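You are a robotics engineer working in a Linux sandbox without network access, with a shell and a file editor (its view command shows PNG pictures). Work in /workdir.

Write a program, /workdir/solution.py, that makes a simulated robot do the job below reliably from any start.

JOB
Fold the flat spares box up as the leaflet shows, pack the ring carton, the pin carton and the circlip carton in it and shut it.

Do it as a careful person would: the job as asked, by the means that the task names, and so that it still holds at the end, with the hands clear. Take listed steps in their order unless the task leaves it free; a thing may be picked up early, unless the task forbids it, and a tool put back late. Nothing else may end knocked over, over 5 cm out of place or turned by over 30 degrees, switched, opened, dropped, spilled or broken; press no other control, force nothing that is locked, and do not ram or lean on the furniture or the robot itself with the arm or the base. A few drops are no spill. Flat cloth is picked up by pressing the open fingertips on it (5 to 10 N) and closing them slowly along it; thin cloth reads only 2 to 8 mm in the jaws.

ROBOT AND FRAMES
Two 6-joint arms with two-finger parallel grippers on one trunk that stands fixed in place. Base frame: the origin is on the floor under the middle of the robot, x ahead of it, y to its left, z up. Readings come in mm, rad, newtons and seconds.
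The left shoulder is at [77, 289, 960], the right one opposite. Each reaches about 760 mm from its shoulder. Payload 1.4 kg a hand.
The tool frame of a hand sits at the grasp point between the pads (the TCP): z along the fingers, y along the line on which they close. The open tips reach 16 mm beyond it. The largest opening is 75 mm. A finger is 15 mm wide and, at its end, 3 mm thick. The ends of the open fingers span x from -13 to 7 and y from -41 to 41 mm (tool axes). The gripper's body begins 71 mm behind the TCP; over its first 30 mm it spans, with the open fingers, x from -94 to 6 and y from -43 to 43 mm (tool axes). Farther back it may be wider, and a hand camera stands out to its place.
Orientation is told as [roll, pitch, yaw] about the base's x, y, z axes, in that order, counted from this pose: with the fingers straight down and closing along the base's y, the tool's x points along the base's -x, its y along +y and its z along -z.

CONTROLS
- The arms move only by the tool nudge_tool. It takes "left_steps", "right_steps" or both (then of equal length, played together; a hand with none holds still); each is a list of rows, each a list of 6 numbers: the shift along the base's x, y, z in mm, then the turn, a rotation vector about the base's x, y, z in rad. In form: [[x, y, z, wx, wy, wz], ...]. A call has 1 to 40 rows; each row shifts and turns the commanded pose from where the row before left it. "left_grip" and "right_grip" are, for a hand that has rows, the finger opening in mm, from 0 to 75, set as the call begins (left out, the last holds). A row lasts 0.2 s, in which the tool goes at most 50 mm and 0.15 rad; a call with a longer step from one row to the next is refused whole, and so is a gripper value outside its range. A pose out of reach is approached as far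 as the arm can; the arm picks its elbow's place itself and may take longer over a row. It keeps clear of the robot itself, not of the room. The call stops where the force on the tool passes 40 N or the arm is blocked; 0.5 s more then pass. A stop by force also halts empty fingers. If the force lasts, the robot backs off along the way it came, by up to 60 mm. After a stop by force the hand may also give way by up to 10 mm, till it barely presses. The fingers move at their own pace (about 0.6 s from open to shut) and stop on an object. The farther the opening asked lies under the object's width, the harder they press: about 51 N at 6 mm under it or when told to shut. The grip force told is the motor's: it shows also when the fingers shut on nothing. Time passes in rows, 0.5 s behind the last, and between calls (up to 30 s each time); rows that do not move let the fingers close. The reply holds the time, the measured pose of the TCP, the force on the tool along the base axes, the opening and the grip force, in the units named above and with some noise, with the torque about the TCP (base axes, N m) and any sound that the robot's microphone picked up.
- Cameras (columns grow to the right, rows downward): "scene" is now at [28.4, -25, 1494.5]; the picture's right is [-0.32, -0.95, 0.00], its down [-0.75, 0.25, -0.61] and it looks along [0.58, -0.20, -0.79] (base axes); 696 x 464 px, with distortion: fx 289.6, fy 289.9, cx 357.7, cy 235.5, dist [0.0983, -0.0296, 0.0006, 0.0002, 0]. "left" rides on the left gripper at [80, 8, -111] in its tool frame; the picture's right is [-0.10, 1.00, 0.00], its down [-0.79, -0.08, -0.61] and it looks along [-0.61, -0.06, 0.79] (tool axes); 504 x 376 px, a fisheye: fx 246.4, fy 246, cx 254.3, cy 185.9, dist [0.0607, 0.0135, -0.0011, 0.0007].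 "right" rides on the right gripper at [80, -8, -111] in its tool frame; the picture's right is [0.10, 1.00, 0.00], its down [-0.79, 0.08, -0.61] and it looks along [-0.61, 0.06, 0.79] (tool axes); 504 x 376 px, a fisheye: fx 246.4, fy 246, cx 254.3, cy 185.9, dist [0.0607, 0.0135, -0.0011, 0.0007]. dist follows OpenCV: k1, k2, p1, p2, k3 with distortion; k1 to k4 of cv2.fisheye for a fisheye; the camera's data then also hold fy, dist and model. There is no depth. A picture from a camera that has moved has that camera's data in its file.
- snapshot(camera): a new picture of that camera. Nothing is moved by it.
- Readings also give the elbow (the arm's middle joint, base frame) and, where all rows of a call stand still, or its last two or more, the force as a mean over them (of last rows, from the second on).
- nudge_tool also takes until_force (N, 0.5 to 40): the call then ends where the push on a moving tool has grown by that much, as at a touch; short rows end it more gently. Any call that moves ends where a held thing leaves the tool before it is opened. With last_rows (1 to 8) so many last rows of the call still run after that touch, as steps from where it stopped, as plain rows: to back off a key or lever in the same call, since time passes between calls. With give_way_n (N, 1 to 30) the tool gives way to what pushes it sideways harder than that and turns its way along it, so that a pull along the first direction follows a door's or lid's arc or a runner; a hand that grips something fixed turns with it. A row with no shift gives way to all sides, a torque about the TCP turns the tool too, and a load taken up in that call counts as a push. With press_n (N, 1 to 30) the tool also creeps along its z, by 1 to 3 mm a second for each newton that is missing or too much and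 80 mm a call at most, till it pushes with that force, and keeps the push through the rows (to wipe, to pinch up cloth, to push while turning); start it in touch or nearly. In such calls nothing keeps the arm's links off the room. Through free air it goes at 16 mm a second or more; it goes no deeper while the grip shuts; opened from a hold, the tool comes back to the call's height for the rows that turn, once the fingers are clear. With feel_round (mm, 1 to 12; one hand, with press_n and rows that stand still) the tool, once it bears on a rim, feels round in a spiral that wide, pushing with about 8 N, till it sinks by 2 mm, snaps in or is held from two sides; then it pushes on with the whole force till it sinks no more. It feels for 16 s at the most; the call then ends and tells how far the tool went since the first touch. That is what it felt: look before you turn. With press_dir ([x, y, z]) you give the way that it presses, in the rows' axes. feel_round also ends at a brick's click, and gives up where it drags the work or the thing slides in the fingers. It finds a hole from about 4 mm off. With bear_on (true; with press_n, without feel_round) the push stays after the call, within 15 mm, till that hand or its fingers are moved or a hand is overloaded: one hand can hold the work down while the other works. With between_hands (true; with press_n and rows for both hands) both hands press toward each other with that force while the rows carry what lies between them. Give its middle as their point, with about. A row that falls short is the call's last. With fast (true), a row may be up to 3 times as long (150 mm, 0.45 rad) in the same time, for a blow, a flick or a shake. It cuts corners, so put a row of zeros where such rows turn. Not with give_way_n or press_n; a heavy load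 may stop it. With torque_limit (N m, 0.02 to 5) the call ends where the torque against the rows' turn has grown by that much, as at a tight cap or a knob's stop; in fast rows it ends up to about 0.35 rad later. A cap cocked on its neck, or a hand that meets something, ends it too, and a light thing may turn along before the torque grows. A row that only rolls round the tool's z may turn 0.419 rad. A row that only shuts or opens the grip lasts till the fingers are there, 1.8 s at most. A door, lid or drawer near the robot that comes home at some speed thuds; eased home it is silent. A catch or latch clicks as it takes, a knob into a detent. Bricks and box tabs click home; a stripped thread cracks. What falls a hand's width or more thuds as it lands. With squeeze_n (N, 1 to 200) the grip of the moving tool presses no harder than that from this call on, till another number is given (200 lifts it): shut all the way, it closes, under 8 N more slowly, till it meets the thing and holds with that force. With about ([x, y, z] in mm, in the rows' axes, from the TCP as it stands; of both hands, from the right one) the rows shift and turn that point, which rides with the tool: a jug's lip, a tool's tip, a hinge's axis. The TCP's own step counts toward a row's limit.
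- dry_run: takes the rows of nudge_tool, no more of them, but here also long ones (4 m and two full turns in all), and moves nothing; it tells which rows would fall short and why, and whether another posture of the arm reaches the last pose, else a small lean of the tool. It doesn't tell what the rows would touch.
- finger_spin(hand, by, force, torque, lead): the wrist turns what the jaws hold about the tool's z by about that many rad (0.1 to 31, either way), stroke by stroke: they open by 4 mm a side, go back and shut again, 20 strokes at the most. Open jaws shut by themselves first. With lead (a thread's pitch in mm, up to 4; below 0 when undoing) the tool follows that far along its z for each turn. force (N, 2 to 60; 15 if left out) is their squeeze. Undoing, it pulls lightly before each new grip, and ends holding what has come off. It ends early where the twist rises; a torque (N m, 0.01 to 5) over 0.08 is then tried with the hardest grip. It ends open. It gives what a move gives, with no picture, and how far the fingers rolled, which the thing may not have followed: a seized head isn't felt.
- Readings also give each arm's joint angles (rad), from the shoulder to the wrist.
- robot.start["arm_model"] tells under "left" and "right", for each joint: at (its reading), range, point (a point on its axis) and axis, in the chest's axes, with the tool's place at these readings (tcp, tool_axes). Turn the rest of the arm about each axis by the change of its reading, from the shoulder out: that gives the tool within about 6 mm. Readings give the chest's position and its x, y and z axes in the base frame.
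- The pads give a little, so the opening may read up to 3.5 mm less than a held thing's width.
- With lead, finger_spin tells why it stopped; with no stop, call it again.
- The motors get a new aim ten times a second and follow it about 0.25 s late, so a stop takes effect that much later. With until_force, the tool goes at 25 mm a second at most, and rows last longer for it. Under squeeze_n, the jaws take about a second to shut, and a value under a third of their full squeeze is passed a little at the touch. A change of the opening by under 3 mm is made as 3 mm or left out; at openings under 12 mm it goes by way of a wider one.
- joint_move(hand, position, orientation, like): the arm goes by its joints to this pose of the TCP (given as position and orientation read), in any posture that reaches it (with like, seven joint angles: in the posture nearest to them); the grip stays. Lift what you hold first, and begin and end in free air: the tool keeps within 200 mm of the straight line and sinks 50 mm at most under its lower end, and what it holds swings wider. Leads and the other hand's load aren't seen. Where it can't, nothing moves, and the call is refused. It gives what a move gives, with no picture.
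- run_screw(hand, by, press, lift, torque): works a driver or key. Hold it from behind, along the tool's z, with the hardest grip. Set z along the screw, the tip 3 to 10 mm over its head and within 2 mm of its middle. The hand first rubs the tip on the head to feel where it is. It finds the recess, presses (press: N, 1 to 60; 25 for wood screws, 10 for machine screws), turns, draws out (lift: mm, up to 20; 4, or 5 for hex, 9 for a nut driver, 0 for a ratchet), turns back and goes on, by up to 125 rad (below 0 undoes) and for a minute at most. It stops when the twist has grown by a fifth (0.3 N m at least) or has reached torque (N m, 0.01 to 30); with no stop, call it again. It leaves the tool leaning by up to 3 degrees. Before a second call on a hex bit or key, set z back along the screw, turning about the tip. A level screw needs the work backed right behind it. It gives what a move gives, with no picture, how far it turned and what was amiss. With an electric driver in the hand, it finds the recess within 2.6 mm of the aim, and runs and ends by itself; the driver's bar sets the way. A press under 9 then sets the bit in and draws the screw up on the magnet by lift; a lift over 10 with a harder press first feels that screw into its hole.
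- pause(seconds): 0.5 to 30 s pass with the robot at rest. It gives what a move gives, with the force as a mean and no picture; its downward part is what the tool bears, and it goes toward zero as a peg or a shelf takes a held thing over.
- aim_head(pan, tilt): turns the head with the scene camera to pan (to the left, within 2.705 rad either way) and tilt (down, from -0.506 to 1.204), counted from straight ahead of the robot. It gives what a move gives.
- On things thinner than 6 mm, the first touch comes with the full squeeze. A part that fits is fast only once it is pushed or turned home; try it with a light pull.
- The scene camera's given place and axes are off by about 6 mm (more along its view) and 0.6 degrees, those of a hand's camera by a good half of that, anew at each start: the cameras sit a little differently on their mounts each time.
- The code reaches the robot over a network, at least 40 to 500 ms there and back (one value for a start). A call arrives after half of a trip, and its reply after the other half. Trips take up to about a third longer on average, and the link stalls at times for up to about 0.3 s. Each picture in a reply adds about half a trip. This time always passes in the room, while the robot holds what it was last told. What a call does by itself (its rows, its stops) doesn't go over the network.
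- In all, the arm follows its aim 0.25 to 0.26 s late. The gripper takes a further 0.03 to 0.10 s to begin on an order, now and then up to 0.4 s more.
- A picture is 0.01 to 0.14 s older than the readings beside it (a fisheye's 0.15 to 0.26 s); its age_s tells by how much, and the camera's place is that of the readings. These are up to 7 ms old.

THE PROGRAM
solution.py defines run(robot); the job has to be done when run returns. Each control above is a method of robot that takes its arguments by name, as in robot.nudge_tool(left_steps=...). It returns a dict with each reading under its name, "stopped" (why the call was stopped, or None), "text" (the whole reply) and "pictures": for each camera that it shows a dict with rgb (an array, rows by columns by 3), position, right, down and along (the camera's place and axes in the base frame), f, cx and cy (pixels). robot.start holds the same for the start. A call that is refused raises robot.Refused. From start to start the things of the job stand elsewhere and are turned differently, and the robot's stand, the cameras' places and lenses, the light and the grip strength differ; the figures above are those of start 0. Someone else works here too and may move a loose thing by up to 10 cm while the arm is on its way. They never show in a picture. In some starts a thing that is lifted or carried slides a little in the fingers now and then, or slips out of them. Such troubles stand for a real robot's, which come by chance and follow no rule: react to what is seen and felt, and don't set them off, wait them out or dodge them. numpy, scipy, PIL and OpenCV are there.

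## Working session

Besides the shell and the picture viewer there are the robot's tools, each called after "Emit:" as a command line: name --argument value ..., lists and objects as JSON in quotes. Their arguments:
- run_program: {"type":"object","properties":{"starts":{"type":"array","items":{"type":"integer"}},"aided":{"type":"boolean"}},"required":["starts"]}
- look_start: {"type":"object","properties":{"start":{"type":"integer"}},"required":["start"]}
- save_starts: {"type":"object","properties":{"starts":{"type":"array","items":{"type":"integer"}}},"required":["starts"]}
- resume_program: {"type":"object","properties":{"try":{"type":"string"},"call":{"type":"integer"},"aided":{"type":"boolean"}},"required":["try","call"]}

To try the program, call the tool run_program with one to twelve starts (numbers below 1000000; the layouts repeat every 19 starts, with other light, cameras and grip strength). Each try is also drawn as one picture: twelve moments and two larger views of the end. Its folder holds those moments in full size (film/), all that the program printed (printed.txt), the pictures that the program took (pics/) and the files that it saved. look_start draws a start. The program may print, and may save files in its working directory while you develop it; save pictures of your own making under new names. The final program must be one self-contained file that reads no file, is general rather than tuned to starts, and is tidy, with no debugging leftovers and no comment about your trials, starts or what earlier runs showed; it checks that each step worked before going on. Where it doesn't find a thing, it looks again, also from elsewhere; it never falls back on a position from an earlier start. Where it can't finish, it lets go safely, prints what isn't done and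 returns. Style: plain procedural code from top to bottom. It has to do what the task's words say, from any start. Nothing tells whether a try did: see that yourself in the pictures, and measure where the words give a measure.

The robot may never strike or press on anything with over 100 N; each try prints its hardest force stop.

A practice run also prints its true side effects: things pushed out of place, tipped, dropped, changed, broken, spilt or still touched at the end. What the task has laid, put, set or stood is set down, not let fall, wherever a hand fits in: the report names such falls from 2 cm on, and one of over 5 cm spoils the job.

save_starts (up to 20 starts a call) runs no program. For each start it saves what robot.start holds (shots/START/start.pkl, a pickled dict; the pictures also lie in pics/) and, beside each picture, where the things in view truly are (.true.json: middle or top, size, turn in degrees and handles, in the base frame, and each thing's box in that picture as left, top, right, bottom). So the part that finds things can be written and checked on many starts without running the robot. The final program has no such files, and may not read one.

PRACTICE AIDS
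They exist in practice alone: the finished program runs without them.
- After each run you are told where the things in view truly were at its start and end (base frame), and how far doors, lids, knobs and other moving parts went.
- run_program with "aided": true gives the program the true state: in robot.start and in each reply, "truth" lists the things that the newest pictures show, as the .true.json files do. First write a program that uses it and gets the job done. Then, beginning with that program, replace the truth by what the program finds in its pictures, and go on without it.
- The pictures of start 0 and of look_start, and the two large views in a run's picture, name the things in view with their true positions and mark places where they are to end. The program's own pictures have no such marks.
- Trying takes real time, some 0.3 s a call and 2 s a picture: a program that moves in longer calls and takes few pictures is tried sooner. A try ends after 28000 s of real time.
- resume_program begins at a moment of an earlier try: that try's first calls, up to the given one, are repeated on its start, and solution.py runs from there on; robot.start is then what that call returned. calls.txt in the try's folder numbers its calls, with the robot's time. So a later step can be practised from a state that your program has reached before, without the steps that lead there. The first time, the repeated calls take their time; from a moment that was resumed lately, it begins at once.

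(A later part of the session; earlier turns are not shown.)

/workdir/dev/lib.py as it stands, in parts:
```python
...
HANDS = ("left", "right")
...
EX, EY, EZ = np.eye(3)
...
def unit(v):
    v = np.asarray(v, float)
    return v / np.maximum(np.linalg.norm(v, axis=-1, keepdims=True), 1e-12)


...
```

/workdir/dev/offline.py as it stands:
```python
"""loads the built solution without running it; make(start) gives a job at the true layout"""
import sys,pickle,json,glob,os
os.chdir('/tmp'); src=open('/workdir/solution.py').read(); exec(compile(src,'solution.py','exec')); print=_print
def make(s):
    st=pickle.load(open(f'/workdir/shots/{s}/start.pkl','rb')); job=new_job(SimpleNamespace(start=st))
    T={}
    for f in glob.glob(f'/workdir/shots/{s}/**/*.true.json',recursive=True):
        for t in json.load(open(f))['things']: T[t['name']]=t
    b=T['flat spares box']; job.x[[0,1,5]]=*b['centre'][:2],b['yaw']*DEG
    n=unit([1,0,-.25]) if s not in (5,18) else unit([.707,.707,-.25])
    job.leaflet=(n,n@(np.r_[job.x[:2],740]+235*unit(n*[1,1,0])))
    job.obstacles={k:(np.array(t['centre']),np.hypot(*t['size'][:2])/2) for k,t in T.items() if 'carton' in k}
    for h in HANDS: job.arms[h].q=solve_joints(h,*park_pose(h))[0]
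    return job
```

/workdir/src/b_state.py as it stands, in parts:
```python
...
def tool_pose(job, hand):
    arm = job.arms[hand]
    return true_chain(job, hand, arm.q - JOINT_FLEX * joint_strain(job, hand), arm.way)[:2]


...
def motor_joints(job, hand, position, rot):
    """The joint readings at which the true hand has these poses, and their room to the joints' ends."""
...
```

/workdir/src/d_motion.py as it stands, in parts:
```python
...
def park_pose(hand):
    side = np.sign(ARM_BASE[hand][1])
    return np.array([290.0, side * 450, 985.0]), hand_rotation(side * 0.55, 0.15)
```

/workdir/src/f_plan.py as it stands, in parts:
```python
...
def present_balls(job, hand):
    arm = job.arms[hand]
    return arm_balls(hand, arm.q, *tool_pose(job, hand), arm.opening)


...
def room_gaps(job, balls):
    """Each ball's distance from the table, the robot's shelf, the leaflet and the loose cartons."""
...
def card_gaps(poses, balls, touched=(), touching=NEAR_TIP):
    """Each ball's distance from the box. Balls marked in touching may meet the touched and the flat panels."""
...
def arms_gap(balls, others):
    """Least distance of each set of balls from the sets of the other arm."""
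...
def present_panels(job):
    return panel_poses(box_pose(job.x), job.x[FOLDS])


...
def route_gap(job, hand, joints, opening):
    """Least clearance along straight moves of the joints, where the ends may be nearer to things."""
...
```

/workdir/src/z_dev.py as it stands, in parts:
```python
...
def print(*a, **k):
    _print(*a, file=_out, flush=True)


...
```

Emit:
run_program --starts '[4,11]' --aided true

```text
start 4: the program ran to its end; ended at 250 s after 117 calls; force stops 0; side effects: none; picture: runs/034_start4/film.png
truly, at the start (base frame, mm): flat spares box middle [372.0, 136.0, 741.0], turned 2.0 degrees; ring carton middle [448.0, -132.0, 749.0], turned 167.0 degrees; flat spares box inside top [372.0, 137.0, 743.0], turned 2.0 degrees; pin carton middle [535.0, -189.0, 750.0], turned -83.0 degrees; circlip carton middle [525.0, -75.0, 749.0], turned -74.0 degrees; flat spares box left side middle [251.0, 132.0, 741.0], turned to 0.0 degrees (shut 90.0, open 0.0); flat spares box left front ear middle [255.0, 34.0, 741.0], turned to -0.0 degrees (shut 90.0, open 0.0); flat spares box front wall middle [375.0, 40.0, 741.0], turned to -0.0 degrees (shut 90.0, open 0.0); flat spares box wall top middle [376.0, 13.0, 741.0], turned to -0.0 degrees (shut 90.0, open 0.0); flat spares box inner wall middle [377.0, -14.0, 741.0], turned to -0.0 degrees (shut 90.0, open 0.0); flat spares box left back ear middle [248.0, 227.0, 741.0], turned to 0.0 degrees (shut 90.0, open 0.0); flat spares box back wall middle [369.0, 231.0, 741.0], turned to -0.0 degrees (shut 90.0, open 0.0); flat spares box right side middle [492.0, 140.0, 741.0], turned to 0.0 degrees (shut 90.0, open 0.0); flat spares box right front ear middle [496.0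, 42.0, 741.0], turned to -0.0 degrees (shut 90.0, open 0.0); flat spares box right back ear middle [489.0, 235.0, 741.0], turned to 0.0 degrees (shut 90.0, open 0.0); flat spares box left lid wing middle [255.0, 321.0, 741.0], turned to 0.0 degrees (shut 90.0, open 0.0)
truly, at the end (base frame, mm): flat spares box middle [372.0, 136.0, 742.0], turned 2.0 degrees; ring carton middle [448.0, -132.0, 749.0], turned 167.0 degrees; flat spares box inside top [372.0, 138.0, 743.0], turned 2.0 degrees; pin carton middle [535.0, -189.0, 750.0], turned -83.0 degrees; circlip carton middle [525.0, -75.0, 749.0], turned -74.0 degrees; flat spares box right side middle [475.0, 139.0, 765.0], turned to 75.4 degrees (shut 90.0, open 0.0); flat spares box left side middle [272.0, 133.0, 765.0], turned to 80.9 degrees (shut 90.0, open 0.0); flat spares box front wall middle [375.0, 40.0, 742.0], turned to 0.0 degrees (shut 90.0, open 0.0); flat spares box left front ear middle [274.0, 36.0, 765.0], turned to -1.1 degrees (shut 90.0, open 0.0); flat spares box right back ear middle [471.0, 234.0, 765.0], turned to 0.0 degrees (shut 90.0, open 0.0); flat spares box right front ear middle [478.0, 42.0, 765.0], turned to 0.0 degrees (shut 90.0, open 0.0); flat spares box back wall middle [369.0, 232.0, 742.0], turned to -0.0 degrees (shut 90.0, open 0.0); flat spares box left back ear middle [268.0, 228.0, 765.0], turned to -1.2 degrees (shut 90.0, open 0.0); flat spares box wall top middle [376.0, 13.0, 742.0], turned to -0.0 degrees (shut 90.0, open 0.0); flat spares box inner wall middle [377.0, -14.0, 742.0], turned to -0.0 degrees (shut 90.0, open 0.0); flat spares box lid middle [366.0, 322.0, 741.0], turned to 0.0 degrees (shut 90.0, open 0.0)
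truly, parts that move: flat spares box left side turns from 90 (shut) to 0 (open) degrees: 0 at the start, 0 to 136.5 on the way, 80.9 at the end; flat spares box left front ear turns from 90 (shut) to 0 (open) degrees: -0 at the start, -4 to -0 on the way, -1.1 at the end; flat spares box front wall turns from 90 (shut) to 0 (open) degrees: -0 at the start, -0 to -0 on the way, 0 at the end; flat spares box wall top turns from 90 (shut) to 0 (open) degrees: -0 at the start, -0 to -0 on the way, -0 at the end; flat spares box inner wall turns from 90 (shut) to 0 (open) degrees: -0 at the start, -0 to -0 on the way, -0 at the end; flat spares box left back ear turns from 90 (shut) to 0 (open) degrees: 0 at the start, -4 to 0 on the way, -1.2 at the end; flat spares box back wall turns from 90 (shut) to 0 (open) degrees: -0 at the start, -0 to -0 on the way, -0 at the end; flat spares box right side turns from 90 (shut) to 0 (open) degrees: 0 at the start, 0 to 133.5 on the way, 75.4 at the end

start 11: the program ran to its end; ended at 484 s after 196 calls; force stops 0; side effects: kit box is still touched; picture: runs/034_start11/film.png
truly, at the start (base frame, mm): flat spares box middle [378.0, 106.0, 741.0], turned 20.0 degrees; ring carton middle [284.0, -132.0, 749.0], turned 124.0 degrees; flat spares box inside top [377.0, 107.0, 743.0], turned 20.0 degrees; pin carton middle [454.0, -94.0, 750.0], turned -67.0 degrees; circlip carton middle [444.0, -179.0, 749.0], turned 69.0 degrees; flat spares box left side middle [264.0, 65.0, 741.0], turned to 0.0 degrees (shut 90.0, open 0.0); flat spares box front wall middle [410.0, 15.0, 741.0], turned to -0.0 degrees (shut 90.0, open 0.0); flat spares box left front ear middle [297.0, -27.0, 741.0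], turned to -0.0 degrees (shut 90.0, open 0.0); flat spares box back wall middle [346.0, 196.0, 741.0], turned to -0.0 degrees (shut 90.0, open 0.0); flat spares box left back ear middle [232.0, 155.0, 741.0], turned to 0.0 degrees (shut 90.0, open 0.0); flat spares box wall top middle [419.0, -10.0, 741.0], turned to -0.0 degrees (shut 90.0, open 0.0); flat spares box inner wall middle [428.0, -36.0, 741.0], turned to -0.0 degrees (shut 90.0, open 0.0); flat spares box right side middle [491.0, 146.0, 741.0], turned to 0.0 degrees (shut 90.0, open 0.0); flat spares box right front ear middle [524.0, 54.0, 741.0], turned to -0.0 degrees (shut 90.0, open 0.0); flat spares box lid middle [315.0, 281.0, 741.0], turned to -0.0 degrees (shut 90.0, open 0.0); flat spares box right back ear middle [459.0, 236.0, 741.0], turned to 0.0 degrees (shut 90.0, open 0.0)
truly, at the end (base frame, mm): flat spares box middle [378.0, 106.0, 741.0], turned 19.0 degrees; ring carton middle [284.0, -132.0, 749.0], turned 124.0 degrees; flat spares box inside top [377.0, 108.0, 743.0], turned 19.0 degrees; pin carton middle [454.0, -94.0, 750.0], turned -67.0 degrees; circlip carton middle [444.0, -179.0, 749.0], turned 69.0 degrees; flat spares box left front ear middle [316.0, -18.0, 765.0], turned to 1.2 degrees (shut 90.0, open 0.0); flat spares box left side middle [283.0, 73.0, 765.0], turned to 81.2 degrees (shut 90.0, open 0.0); flat spares box right back ear middle [425.0, 196.0, 769.0], turned to 88.1 degrees (shut 90.0, open 0.0); flat spares box front wall middle [409.0, 16.0, 742.0], turned to 0.7 degrees (shut 90.0, open 0.0); flat spares box wall top middle [418.0, -10.0, 742.0], turned to -0.2 degrees (shut 90.0, open 0.0); flat spares box right side middle [472.0, 139.0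, 765.0], turned to 80.8 degrees (shut 90.0, open 0.0); flat spares box back wall middle [346.0, 197.0, 741.0], turned to 0.0 degrees (shut 90.0, open 0.0); flat spares box right lid wing middle [419.0, 321.0, 742.0], turned to 0.0 degrees (shut 90.0, open 0.0); flat spares box inner wall middle [427.0, -35.0, 743.0], turned to 0.9 degrees (shut 90.0, open 0.0); flat spares box lid middle [316.0, 282.0, 742.0], turned to -0.0 degrees (shut 90.0, open 0.0); flat spares box left back ear middle [252.0, 163.0, 765.0], turned to 0.2 degrees (shut 90.0, open 0.0)
truly, parts that move: flat spares box left side turns from 90 (shut) to 0 (open) degrees: 0 at the start, 0 to 136.9 on the way, 81.2 at the end; flat spares box front wall turns from 90 (shut) to 0 (open) degrees: -0 at the start, -2.2 to 0.8 on the way, 0.7 at the end; flat spares box left front ear turns from 90 (shut) to 0 (open) degrees: -0 at the start, -4.9 to 13 on the way, 1.2 at the end; flat spares box back wall turns from 90 (shut) to 0 (open) degrees: -0 at the start, -2.8 to 0.6 on the way, 0 at the end; flat spares box left back ear turns from 90 (shut) to 0 (open) degrees: 0 at the start, -4.9 to 11.5 on the way, 0.2 at the end; flat spares box wall top turns from 90 (shut) to 0 (open) degrees: -0 at the start, -0.2 to 0.5 on the way, -0.2 at the end; flat spares box inner wall turns from 90 (shut) to 0 (open) degrees: -0 at the start, -0 to 1.1 on the way, 0.9 at the end; flat spares box right side turns from 90 (shut) to 0 (open) degrees: 0 at the start, 0 to 136.8 on the way, 80.8 at the end
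```

```bash
cd /workdir && ./p "" 170
```

```text
== 034_start11
--- survey at call 0, clock 0
--- sides at call 21, clock 55
   plan right cost 0.96 total 1.48 at [-144.6    0. ] z [  9.  45. -89.] x [  5. -89. -45.] hold [32.  0.] [-37. -30. -88.]
  25 r 0.96/133 box 376 110 744.0 y19.8 (378 106 y20) 
      down 6 [-3.8 -3.1  0.9]
      slid True [-0.8 -6.3  0.2]
      7/10 of 30 off [ 1.  -0.2 -0.1] extra 0.0 s- 7
      11/17 of 30 off [ 0.9 -0.1 -0.2] extra 0.3 s- 12
      13/21 of 30 off [ 0.9 -0.4 -0.2] extra 0.9 s- 15
      16/23 of 30 off [ 0.4 -0.4 -0.1] extra 1.8 s- 18
      24/26 of 30 off [ 0.3 -0.5 -0.2] extra 2.5 s- 28
      30/30 of 30 off [ 1.1 -0.3  0.9] extra 2.5 s- 37
  37 r 0.99/126 box 377 109 743.9 y19.4 (378 106 y20) s- 21
   plan right cost 0.63 total 1.01 at [-144.6  -45. ] z [ 10.  31. -95.] x [  3. -95. -31.] hold [32.  0.] [0. 0. 0.]
  39 r 0.97/90 box 379 108 743.7 y19.7 (378 106 y20) s- 21
      slid False [-0.1 -1.5 -1.6]
      14/15 of 57 off [ 0.6 -0.6 -0.4] extra 0.0 s- 38
      28/29 of 57 off [ 0.2 -0.5 -0.2] extra -0.0 s- 55
      35/43 of 57 off [ 0.2 -0.6 -0.5] extra 0.1 s- 64
      52/50 of 57 off [ 0.2 -0.3 -0.9] extra 0.9 s- 84
      53/57 of 57 off [ 0.1 -0.4 -1.4] extra 0.5 s- 86
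      57/57 of 57 off [ 0.1 -0.1 -1. ] extra 0.9 s- 91
  50 r 0.98/89 box 377 107 743.5 y19.4 (378 106 y20) s- 52
   plan right cost 0.26 total 0.30 at [-144.6    0. ] z [ 21.  47. -86.] x [-39. -76. -52.] hold [32.  0.] [0. 0. 0.]
  52 r 0.91/93 box 376 105 743.3 y19.9 (378 106 y20) s- 52
      26/18 of 73 off [ 0.3 -0.9 -0.7] extra 0.0 s- 80
      41/44 of 73 off [ 0.1 -1.4 -1.8] extra -1.0 s- 97
      58/59 of 73 off [-0.6 -3.4 -3.8] extra -0.8 s- 119
      71/73 of 73 off [-1.8 -0.2 -2.1] extra -0.7 s- 134
      70/73 of 73 off [-1.8 -1.  -2.4] extra -0.6 s- 135
      71/73 of 73 off [-1.8 -1.2 -2.2] extra -0.4 s- 135
      71/73 of 73 off [-1.8 -1.3 -2.3] extra -0.2 s- 135
      71/73 of 73 off [-1.8 -1.1 -2.4] extra -0.1 s- 135
      71/73 of 73 off [-1.9 -1.3 -2.4] extra 0.0 s- 135 fe- -2 be- -2
      71/73 of 73 off [-1.8 -1.3 -2.5] extra 0.2 s- 135 fe- -2 be- -2
      71/73 of 73 off [-1.9 -1.3 -2.5] extra 0.3 s- 136 fe- -3 be- -3
      held s- 137 fe- -5 be- -5
  67 r 0.96/176 box 379 108 743.2 y19.9 (378 106 y20) s- 81
   plan left cost 0.69 total 1.63 at [144.6 -45. ] z [-10. -31. -95.] x [ -3.  95. -31.] hold [-32. -40.] [ 30. -10. -95.]
  73 l 0.99/73 box 377 107 743.6 y19.8 (378 106 y20) s- 81
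      down 6 [-1.7  2.9  0.3]
      slid True [-1.4  1.7  1.6]
      11/10 of 30 off [ 0.3 -0.5  0.1] extra 0.0 s- 81 s+ 12
      15/21 of 30 off [ 0.6 -1.3  0.2] extra -0.2 s- 81 s+ 18
      21/25 of 30 off [ 0.7 -1.1  0.3] extra 0.3 s- 81 s+ 24
      27/30 of 30 off [ 0.6 -1.2  0.3] extra 0.8 s- 81 s+ 32
      30/30 of 30 off [-0.6 -0.8  1.1] extra 1.0 s- 81 s+ 38
  84 l 0.99/75 box 378 108 743.5 y19.9 (378 106 y20) s- 81 s+ 17
   plan left cost 0.53 total 1.51 at [144.6   0. ] z [-10.  -0. -99.] x [  0. 100.  -0.] hold [-32. -40.] [0. 0. 0.]
  86 l 0.95/38 box 377 108 743.5 y19.9 (378 106 y20) s- 81 s+ 17
      slid False [-3.4  1.8 -2. ]
      15/15 of 57 off [ 0.1 -1.   0.2] extra 0.0 s- 81 s+ 37
      29/30 of 57 off [ 0.2 -0.8  0.3] extra -0.2 s- 81 s+ 52
      42/44 of 57 off [-0.1 -0.7 -0.1] extra -0.1 s- 81 s+ 68
      56/57 of 57 off [-0.  -0.4 -0.5] extra 0.0 s- 81 s+ 84
  95 l 0.87/41 box 378 108 743.4 y20.1 (378 106 y20) s- 81 s+ 46
   plan left cost 0.06 total 0.35 at [144.6 -45. ] z [  0. -24. -97.] x [-50. -84.  21.] hold [-32. -40.] [0. 0. 0.]
  97 l 0.97/64 box 377 108 743.5 y20.0 (378 106 y20) s- 81 s+ 46
      25/18 of 76 off [ 0.4 -0.7  1.9] extra 0.0 s- 81 s+ 72
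      39/43 of 76 off [ 0.3 -0.9  3.7] extra -1.0 s- 81 s+ 88
      54/57 of 76 off [ 0.2 -1.1 -0.4] extra -0.5 s- 81 s+ 109
      72/73 of 76 off [ 0.3  3.1 -1. ] extra -0.3 s- 81 s+ 134
      73/76 of 76 off [ 0.4  3.5 -1.1] extra -0.4 s- 81 s+ 134
      73/76 of 76 off [ 0.4  3.4 -1. ] extra -0.2 s- 81 s+ 135
      74/76 of 76 off [ 0.4  3.1 -1.1] extra 0.0 s- 81 s+ 136 fe+ -3 be+ -3
      75/76 of 76 off [ 0.4  3.4 -1. ] extra 0.2 s- 81 s+ 136 fe+ -4 be+ -4
      held s- 81 s+ 137 fe+ -5 be+ -5
 109 l 1.00/73 box 377 109 743.4 y19.4 (378 106 y20) s- 81 s+ 81
--- ears at call 109, clock 263
   plan right cost 0.06 total 0.73 at [-142.5 -101.3] z [   0.   -0. -100.] x [-66.  75.  -0.] hold [32.  0.] [  6. -45. -89.]
 115 r 0.93/88 box 377 109 743.7 y19.8 (378 106 y20) s- 81 s+ 81
      25/22 of 106 off [-0.4 -2.1  2.7] extra 0.0 s- 98 fe- 13 s+ 81
      26/47 of 106 off [-0.6 -3.4  3.4] extra -0.5 s- 98 fe- 13 s+ 81
      32/48 of 106 off [-0.9 -1.4  2.5] extra 1.5 s- 105 fe- 13 s+ 81 fr -2
      31/54 of 106 off [-0.2 -0.6  2.8] extra 1.5 s- 106 fe- 13 s+ 81 fr -2
      31/53 of 106 off [-0.6 -0.4  2.7] extra 1.5 s- 106 fe- 13 s+ 81 fr -2
      held s- 106 fe- 13 s+ 81 fr -2
 124 r 0.93/105 box 377 107 743.8 y19.8 (378 106 y20) s- 81 s+ 81
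   plan right cost 0.06 total 0.29 at [-142.5 -101.3] z [   0.   -0. -100.] x [-30.  95.  -0.] hold [32.  0.] [0. 0. 0.]
 126 r 0.97/114 box 377 109 743.9 y19.2 (378 106 y20) s- 81 s+ 81
      22/22 of 109 off [3.9 3.9 3.5] extra 0.0 s- 97 fe- 10 s+ 81
      31/44 of 109 off [2.  2.  2.2] extra -0.1 s- 98 fe- 12 s+ 81
      30/53 of 109 off [2.3 2.  2.3] extra 1.5 s- 98 fe- 12 s+ 81
      30/52 of 109 off [2.4 2.1 2. ] extra 1.5 s- 98 fe- 12 s+ 81
      held s- 98 fe- 12 s+ 81
 134 r 0.98/99 box 376 109 744.0 y19.3 (378 106 y20) s- 81 s+ 81
   plan right cost 0.33 total 0.85 at [ 142.5 -101.3] z [ 31.  54. -78.] x [-70.  69.  20.] hold [32.  0.] [0. 0. 0.]
 136 r 1.00/58 box 375 108 743.8 y19.7 (378 106 y20) s- 81 s+ 81
      19/22 of 95 off [-0.9 -1.8  0.7] extra 0.0 s- 81 s+ 95 fe+ 12
      22/41 of 95 off [-2.  -1.2  1.5] extra 0.3 s- 81 s+ 97 fe+ 15
      27/44 of 95 off [-0.6  4.9 10.1] extra 1.5 s- 81 s+ 97 fe+ 10
      59/49 of 95 off [-7.2  0.7 -8.1] extra 1.5 s- 81 s+ 81 fe+ 2
      82/81 of 95 off [ 6.2 -2.1  2.6] extra 0.1 s- 81 s+ 81 fe+ 2
      95/95 of 95 off [ 5.2 -2.4 -0.1] extra -0.1 s- 81 s+ 81 fe+ 2
      held s- 81 s+ 81 fe+ 2
 146 r 0.98/52 box 376 106 743.7 y19.8 (378 106 y20) s- 81 s+ 81 fe+ 2
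   plan right cost 0.33 total 0.92 at [ 142.5 -101.3] z [ 37.  50. -78.] x [-62.  76.  20.] hold [32.  0.] [0. 0. 0.]
 148 r 1.00/57 box 376 108 743.7 y19.8 (378 106 y20) s- 81 s+ 81 fe+ 2
      18/22 of 99 off [-0.7 -0.3  1.5] extra 0.0 s- 81 s+ 94 fe+ 12
      22/40 of 99 off [-1.2 -0.5  2.6] extra 0.4 s- 81 s+ 97 fe+ 15
      58/44 of 99 off [-5.2  0.8 -1.8] extra 1.5 s- 81 s+ 81 fe+ 2
      82/80 of 99 off [ 3.2 -1.2  1.2] extra -0.4 s- 81 s+ 81 fe+ 2
      99/99 of 99 off [ 1.9 -1.4  0.8] extra -0.8 s- 81 s+ 81 fe+ 2
      held s- 81 s+ 81 fe+ 2
 157 r 1.00/51 box 376 106 743.7 y19.8 (378 105 y20) s- 81 s+ 81 fe+ 2
   plan left cost 0.13 total 1.16 at [-142.5  101.3] z [-30.  15. -94.] x [-63. -77.   8.] hold [-64. -40.] [ -9.  50. -86.]
 162 l 1.00/92 box 374 106 744.0 y20.2 (377 106 y20) s- 81 s+ 81 fe+ 2
      20/22 of 105 off [1.6 4.7 3.2] extra 0.0 s- 95 be- 8 s+ 81 fe+ 2
      37/43 of 105 off [-1.2  2.2  4.2] extra 0.1 s- 105 be- 12 s+ 81 fe+ 2
      41/59 of 105 off [ 0.9 -5.1  6.5] extra 0.7 s- 109 be- 11 s+ 81 fe+ 2 bk -3 lid 2
      64/63 of 105 off [-12.    0.1   2.5] extra 1.5 s- 110 be- 11 s+ 81 fe+ 2 bk -3 lid 2
      82/86 of 105 off [-11.9   1.    3.5] extra 1.2 s- 110 be- 10 s+ 81 fe+ 2 bk -2 lid 2
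      86/104 of 105 off [-19.2   4.4   3.5] extra 1.5 s- 101 be- 9 s+ 81 fe+ 2
      held s- 101 s+ 81 fe+ 2
 172 l 1.00/86 box 372 106 744.1 y19.6 (378 106 y19) s- 74 s+ 81 fe+ 2
   plan left cost 0.23 total 0.67 at [-142.5  101.3] z [-40. -32. -86.] x [ 23.  87. -44.] hold [-64. -40.] [0. 0. 0.]
 175 l 0.94/85 box 373 107 744.3 y20.1 (378 106 y19) s- 74 s+ 81 fe+ 2
      22/22 of 110 off [0.5 0.2 3. ] extra 0.0 s- 88 be- 6 s+ 81 fe+ 2
      40/44 of 110 off [ 0.9 -3.3  3.3] extra -0.1 s- 102 be- 11 s+ 81 fe+ 2
      57/62 of 110 off [-8.6 -0.2  3.1] extra 0.3 s- 99 be- 11 s+ 81 fe+ 2
      76/79 of 110 off [-7.5  0.4  0.3] extra 0.9 s- 105 be- 5 s+ 81 fe+ 2
      99/98 of 110 off [-1.2  1.1  0.1] extra 1.2 s- 106 s+ 81 fe+ 2
      110/110 of 110 off [-2.5 -0.4 -0.4] extra 0.8 s- 98 s+ 81 fe+ 2
      held s- 98 s+ 81 fe+ 2
 185 l 0.96/67 box 373 109 744.3 y20.4 (378 106 y19) s- 81 s+ 81 fe+ 2
   plan left cost 0.03 total 0.41 at [142.5 101.3] z [   0.   -0. -100.] x [-95.  32.  -0.] hold [-64. -40.] [0. 0. 0.]
 187 l 0.99/114 box 376 111 744.8 y19.7 (378 106 y19) s- 81 s+ 81
      23/22 of 101 off [-0.1 -0.1 -0.4] extra 0.0 s- 81 s+ 93 be+ 17
      39/45 of 101 off [-0.6  0.3  0. ] extra -0.3 s- 81 s+ 91 be+ 46
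      54/61 of 101 off [ 0.8 -6.7  1. ] extra 0.5 s- 81 s+ 92 be+ 75
      77/76 of 101 off [ 3.6  1.9 -0.5] extra 1.2 s- 81 s+ 90 be+ 102
      101/100 of 101 off [4.7 2.6 2.4] extra 0.9 s- 81 s+ 80 fe+ 2 be+ 152
      held s- 81 s+ 80 fe+ 2 be+ 153
 196 l 1.00/137 box 376 110 744.8 y19.7 (378 106 y19) s- 81 s+ 81 be+ 88
--- end at call 196, clock 484
== 034_start4
--- survey at call 0, clock 0
--- sides at call 21, clock 46
   plan left cost 0.77 total 2.26 at [-144.6    0. ] z [ 10. -31. -95.] x [  3.  95. -31.] hold [  0. -40.] [-26.  44. -86.]
  25 l 0.98/79 box 377 126 742.9 y0.4 (372 136 y2) 
      down 6 [-0.6  1.  -5.3]
      down 10 [-1.2  0.9 -5.6]
      slid True [ 1.3  0.1 -5.8]
      8/10 of 30 off [-0.3 -0.1  0. ] extra 0.0 s- 10
      13/18 of 30 off [-0.3 -0.1  0. ] extra 0.1 s- 17
      19/23 of 30 off [-0.3  0.2  0.1] extra 0.6 s- 23
      24/29 of 30 off [ 0.1  0.5 -0. ] extra 1.1 s- 29
      26/30 of 30 off [-0.   0.5  0. ] extra 1.5 s- 32
      28/30 of 30 off [-0.3  0.6  0.2] extra 1.9 s- 34
      30/30 of 30 off [-0.3  0.6  0.2] extra 2.1 s- 36
  39 l 0.96/79 box 376 128 743.2 y1.5 (372 136 y2) s- 18
   plan left cost 1.06 total 1.44 at [-144.6    0. ] z [  8. -59. -80.] x [  6.  81. -58.] hold [  0. -40.] [0. 0. 0.]
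  41 l 0.96/96 box 378 127 742.5 y1.2 (372 136 y2) s- 18
      slid False [0.9 0.  0.8]
      15/15 of 57 off [-0.3  0.2  0.1] extra 0.0 s- 35
      27/30 of 57 off [-0.2  0.2  0.3] extra -0.1 s- 50
      41/42 of 57 off [-0.4 -0.1  0.8] extra 0.1 s- 66
      53/56 of 57 off [-0.2  0.3  1.1] extra 0.1 s- 80
      56/57 of 57 off [-0.1  0.2  0.9] extra 0.4 s- 84
  51 l 0.99/98 box 376 127 742.4 y1.3 (372 136 y2) s- 46
   plan left cost 0.36 total 0.80 at [-144.6    0. ] z [-23. -24. -94.] x [-81. -49.  33.] hold [  0. -40.] [0. 0. 0.]
  53 l 0.96/74 box 375 128 741.9 y0.8 (372 136 y2) s- 46
      21/18 of 83 off [ 0.5  1.9 -1.7] extra 0.0 s- 71
      37/40 of 83 off [-0.   1.7 -0.5] extra -0.5 s- 89
      55/55 of 83 off [-0.2  0.8 -0.6] extra -0.4 s- 110
      73/73 of 83 off [-0.6 -0.3 -1.5] extra -0.5 s- 128
      79/83 of 83 off [-1.4 -0.8 -2. ] extra -0.6 s- 135
      79/83 of 83 off [-1.2 -0.8 -2. ] extra -0.3 s- 135 fe- -2
      80/83 of 83 off [-1.2 -0.6 -1.9] extra 0.0 s- 135 fe- -2 be- -2
      80/83 of 83 off [-1.1 -0.5 -2. ] extra 0.3 s- 135 fe- -2 be- -2
      80/83 of 83 off [-1.2 -0.4 -1.9] extra 0.6 s- 135 fe- -2 be- -2
      80/83 of 83 off [-1.1 -0.5 -1.8] extra 0.9 s- 136 fe- -2 be- -2
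      80/83 of 83 off [-1.1 -0.5 -1.7] extra 1.2 s- 136 fe- -3 be- -3
      80/83 of 83 off [-1.1 -0.1 -1.8] extra 1.4 s- 136 fe- -3 be- -3
      held s- 136 fe- -4 be- -4
  69 l 0.90/74 box 374 128 742.0 y0.6 (372 136 y2) s- 72
   plan left cost 0.18 total 0.38 at [-144.6    0. ] z [  0. -47. -88.] x [  0.  88. -47.] hold [  0. -40.] [0. 0. 0.]
  71 l 0.86/57 box 376 128 742.0 y0.8 (372 136 y2) s- 72
      29/18 of 53 off [ 0.5 -3.4  1.7] extra 0.0 s- 101
      48/47 of 53 off [ 0.9 -2.   1.2] extra -1.0 s- 129
      52/53 of 53 off [ 1.  -1.7  1.1] extra -1.0 s- 135 fe- -2 be- -2
      held s- 136 fe- -3 be- -3
  78 l 0.98/50 box 375 128 742.0 y1.4 (372 136 y2) s- 81
   plan left cost 0.79 total 1.65 at [144.6   0. ] z [ -9. -45. -89.] x [  5. -89.  45.] hold [-32.   0.] [ 31.   0. -95.]
  84 l 0.90/44 box 379 127 742.3 y1.2 (372 136 y2) s- 81
      down 6 [-2.9  0.3  0.9]
      slid True [-2.4  0.4  1. ]
      11/10 of 30 off [ 1.7 -0.2  0.4] extra 0.0 s- 81 s+ 13
      16/21 of 30 off [ 1.6 -0.4  0.5] extra -0.2 s- 81 s+ 19
      23/26 of 30 off [ 1.6 -0.   0.8] extra 0.2 s- 81 s+ 29
      30/30 of 30 off [1.1 0.2 0.7] extra 0.5 s- 81 s+ 37
  94 l 0.90/92 box 383 129 741.8 y0.8 (372 136 y2) s- 81 s+ 16
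   plan left cost 0.82 total 1.47 at [144.6   0. ] z [-10. -31. -95.] x [  3. -95.  31.] hold [-32.   0.] [0. 0. 0.]
  96 l 0.97/38 box 381 130 741.7 y0.5 (372 136 y2) s- 81 s+ 16
      slid False [-7.1  0.6 -5.9]
      15/15 of 57 off [ 1.9 -0.8  1.3] extra 0.0 s- 81 s+ 36
      28/30 of 57 off [ 0.7 -0.4  0.8] extra -0.2 s- 81 s+ 50
      42/43 of 57 off [ 0.2 -0.3  0.6] extra 0.0 s- 81 s+ 66
      57/57 of 57 off [ 0.1 -0.3  0.4] extra 0.1 s- 81 s+ 84
 105 l 0.71/37 box 382 130 741.6 y0.8 (372 136 y2) s- 81 s+ 46
   plan left cost 0.08 total 0.72 at [144.6   0. ] z [ 24.  -0. -97.] x [-49. -87. -12.] hold [-32.   0.] [0. 0. 0.]
 107 l 0.99/80 box 380 130 741.7 y0.1 (372 136 y2) s- 81 s+ 46
      24/18 of 77 off [-1.4  2.3 -4.2] extra 0.0 s- 81 s+ 69
      40/43 of 77 off [ 0.   2.  -1.9] extra -1.0 s- 81 s+ 87
      57/58 of 77 off [ 0.1  1.5 -1.2] extra -0.8 s- 81 s+ 107
      66/75 of 77 off [ 0.7  1.6 -1.6] extra -0.7 s- 81 s+ 118
      76/77 of 77 off [ 0.4  1.3 -0.8] extra 0.3 s- 81 s+ 132
      held s- 81 s+ 134
 116 l 0.99/74 box 385 131 741.7 y1.3 (372 136 y2) s- 81 s+ 75
--- ears at call 116, clock 245
   plan right cost 0.22 total 0.88 at [-142.5 -101.3] z [ -8.  51. -86.] x [-28. -84. -47.] hold [0. 0.] [ -6. -51. -86.]
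Traceback (most recent call last):
  File "solution.py", line 1263, in take_hold
    park(job, plan.hand)
    ~~~~^^^^^^^^^^^^^^^^
  File "solution.py", line 1141, in park
    travel(job, hand, park_pose(hand))
    ~~~~~~^^^^^^^^^^^^^^^^^^^^^^^^^^^^
  File "solution.py", line 1115, in travel
    route = find_route(job, hand, goal, opening if grip is None else max(grip, opening))
  File "solution.py", line 1105, in find_route
    raise Failed(f"no clear way was found for the {hand} hand")
<run_path>.Failed: no clear way was found for the right hand
```

```bash
cd /workdir && cat >> dev/offline.py <<'EOF'
def load(run,label):
    d=glob.glob(f'/workdir/runs/{run}*')[0]; n,state=pickle.load(open(f'{d}/ckpt_{label}.pkl','rb'))
    return SimpleNamespace(robot=None,reply={},**state)
EOF
cat > /tmp/t.py <<'EOF'
exec(open('/workdir/dev/offline.py').read())
job=load('034_start4','ears')
h='right'
print({k:tool_pose(job,k)[0] for k in HANDS}, arms_gap(present_balls(job,'left'),present_balls(job,'right')))
p,r=tool_pose(job,h); job.arms[h].q=motor_joints(job,h,p+30*unit(EZ-.6*r[:,2]),r)[0]; job.arms[h].aim=job.arms[h].q
b=present_balls(job,h); print('gaps',room_gaps(job,b).min(),room_gaps(job,b).argmin(),card_gaps(present_panels(job),b).min(),arms_gap(b,present_balls(job,'left')))
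g=motor_joints(job,h,*park_pose(h))[0]; print(job.arms[h].q,g, route_gap(job,h,[job.arms[h].q,g],0))
EOF
python3 /tmp/t.py
```

```text
{'left': array([505.8, 132.6, 820.1]), 'right': array([340.1, 128.5, 759.8])} 51.747406005859375
gaps 59.53228136605048 13 36.281914376159236 22.78791046142578
[ 1.1  1.2  0.7  1.1 -0.3  0.4] [-0.6  0.   1.8  1.2  0.   0. ] -73.66894912719727
```

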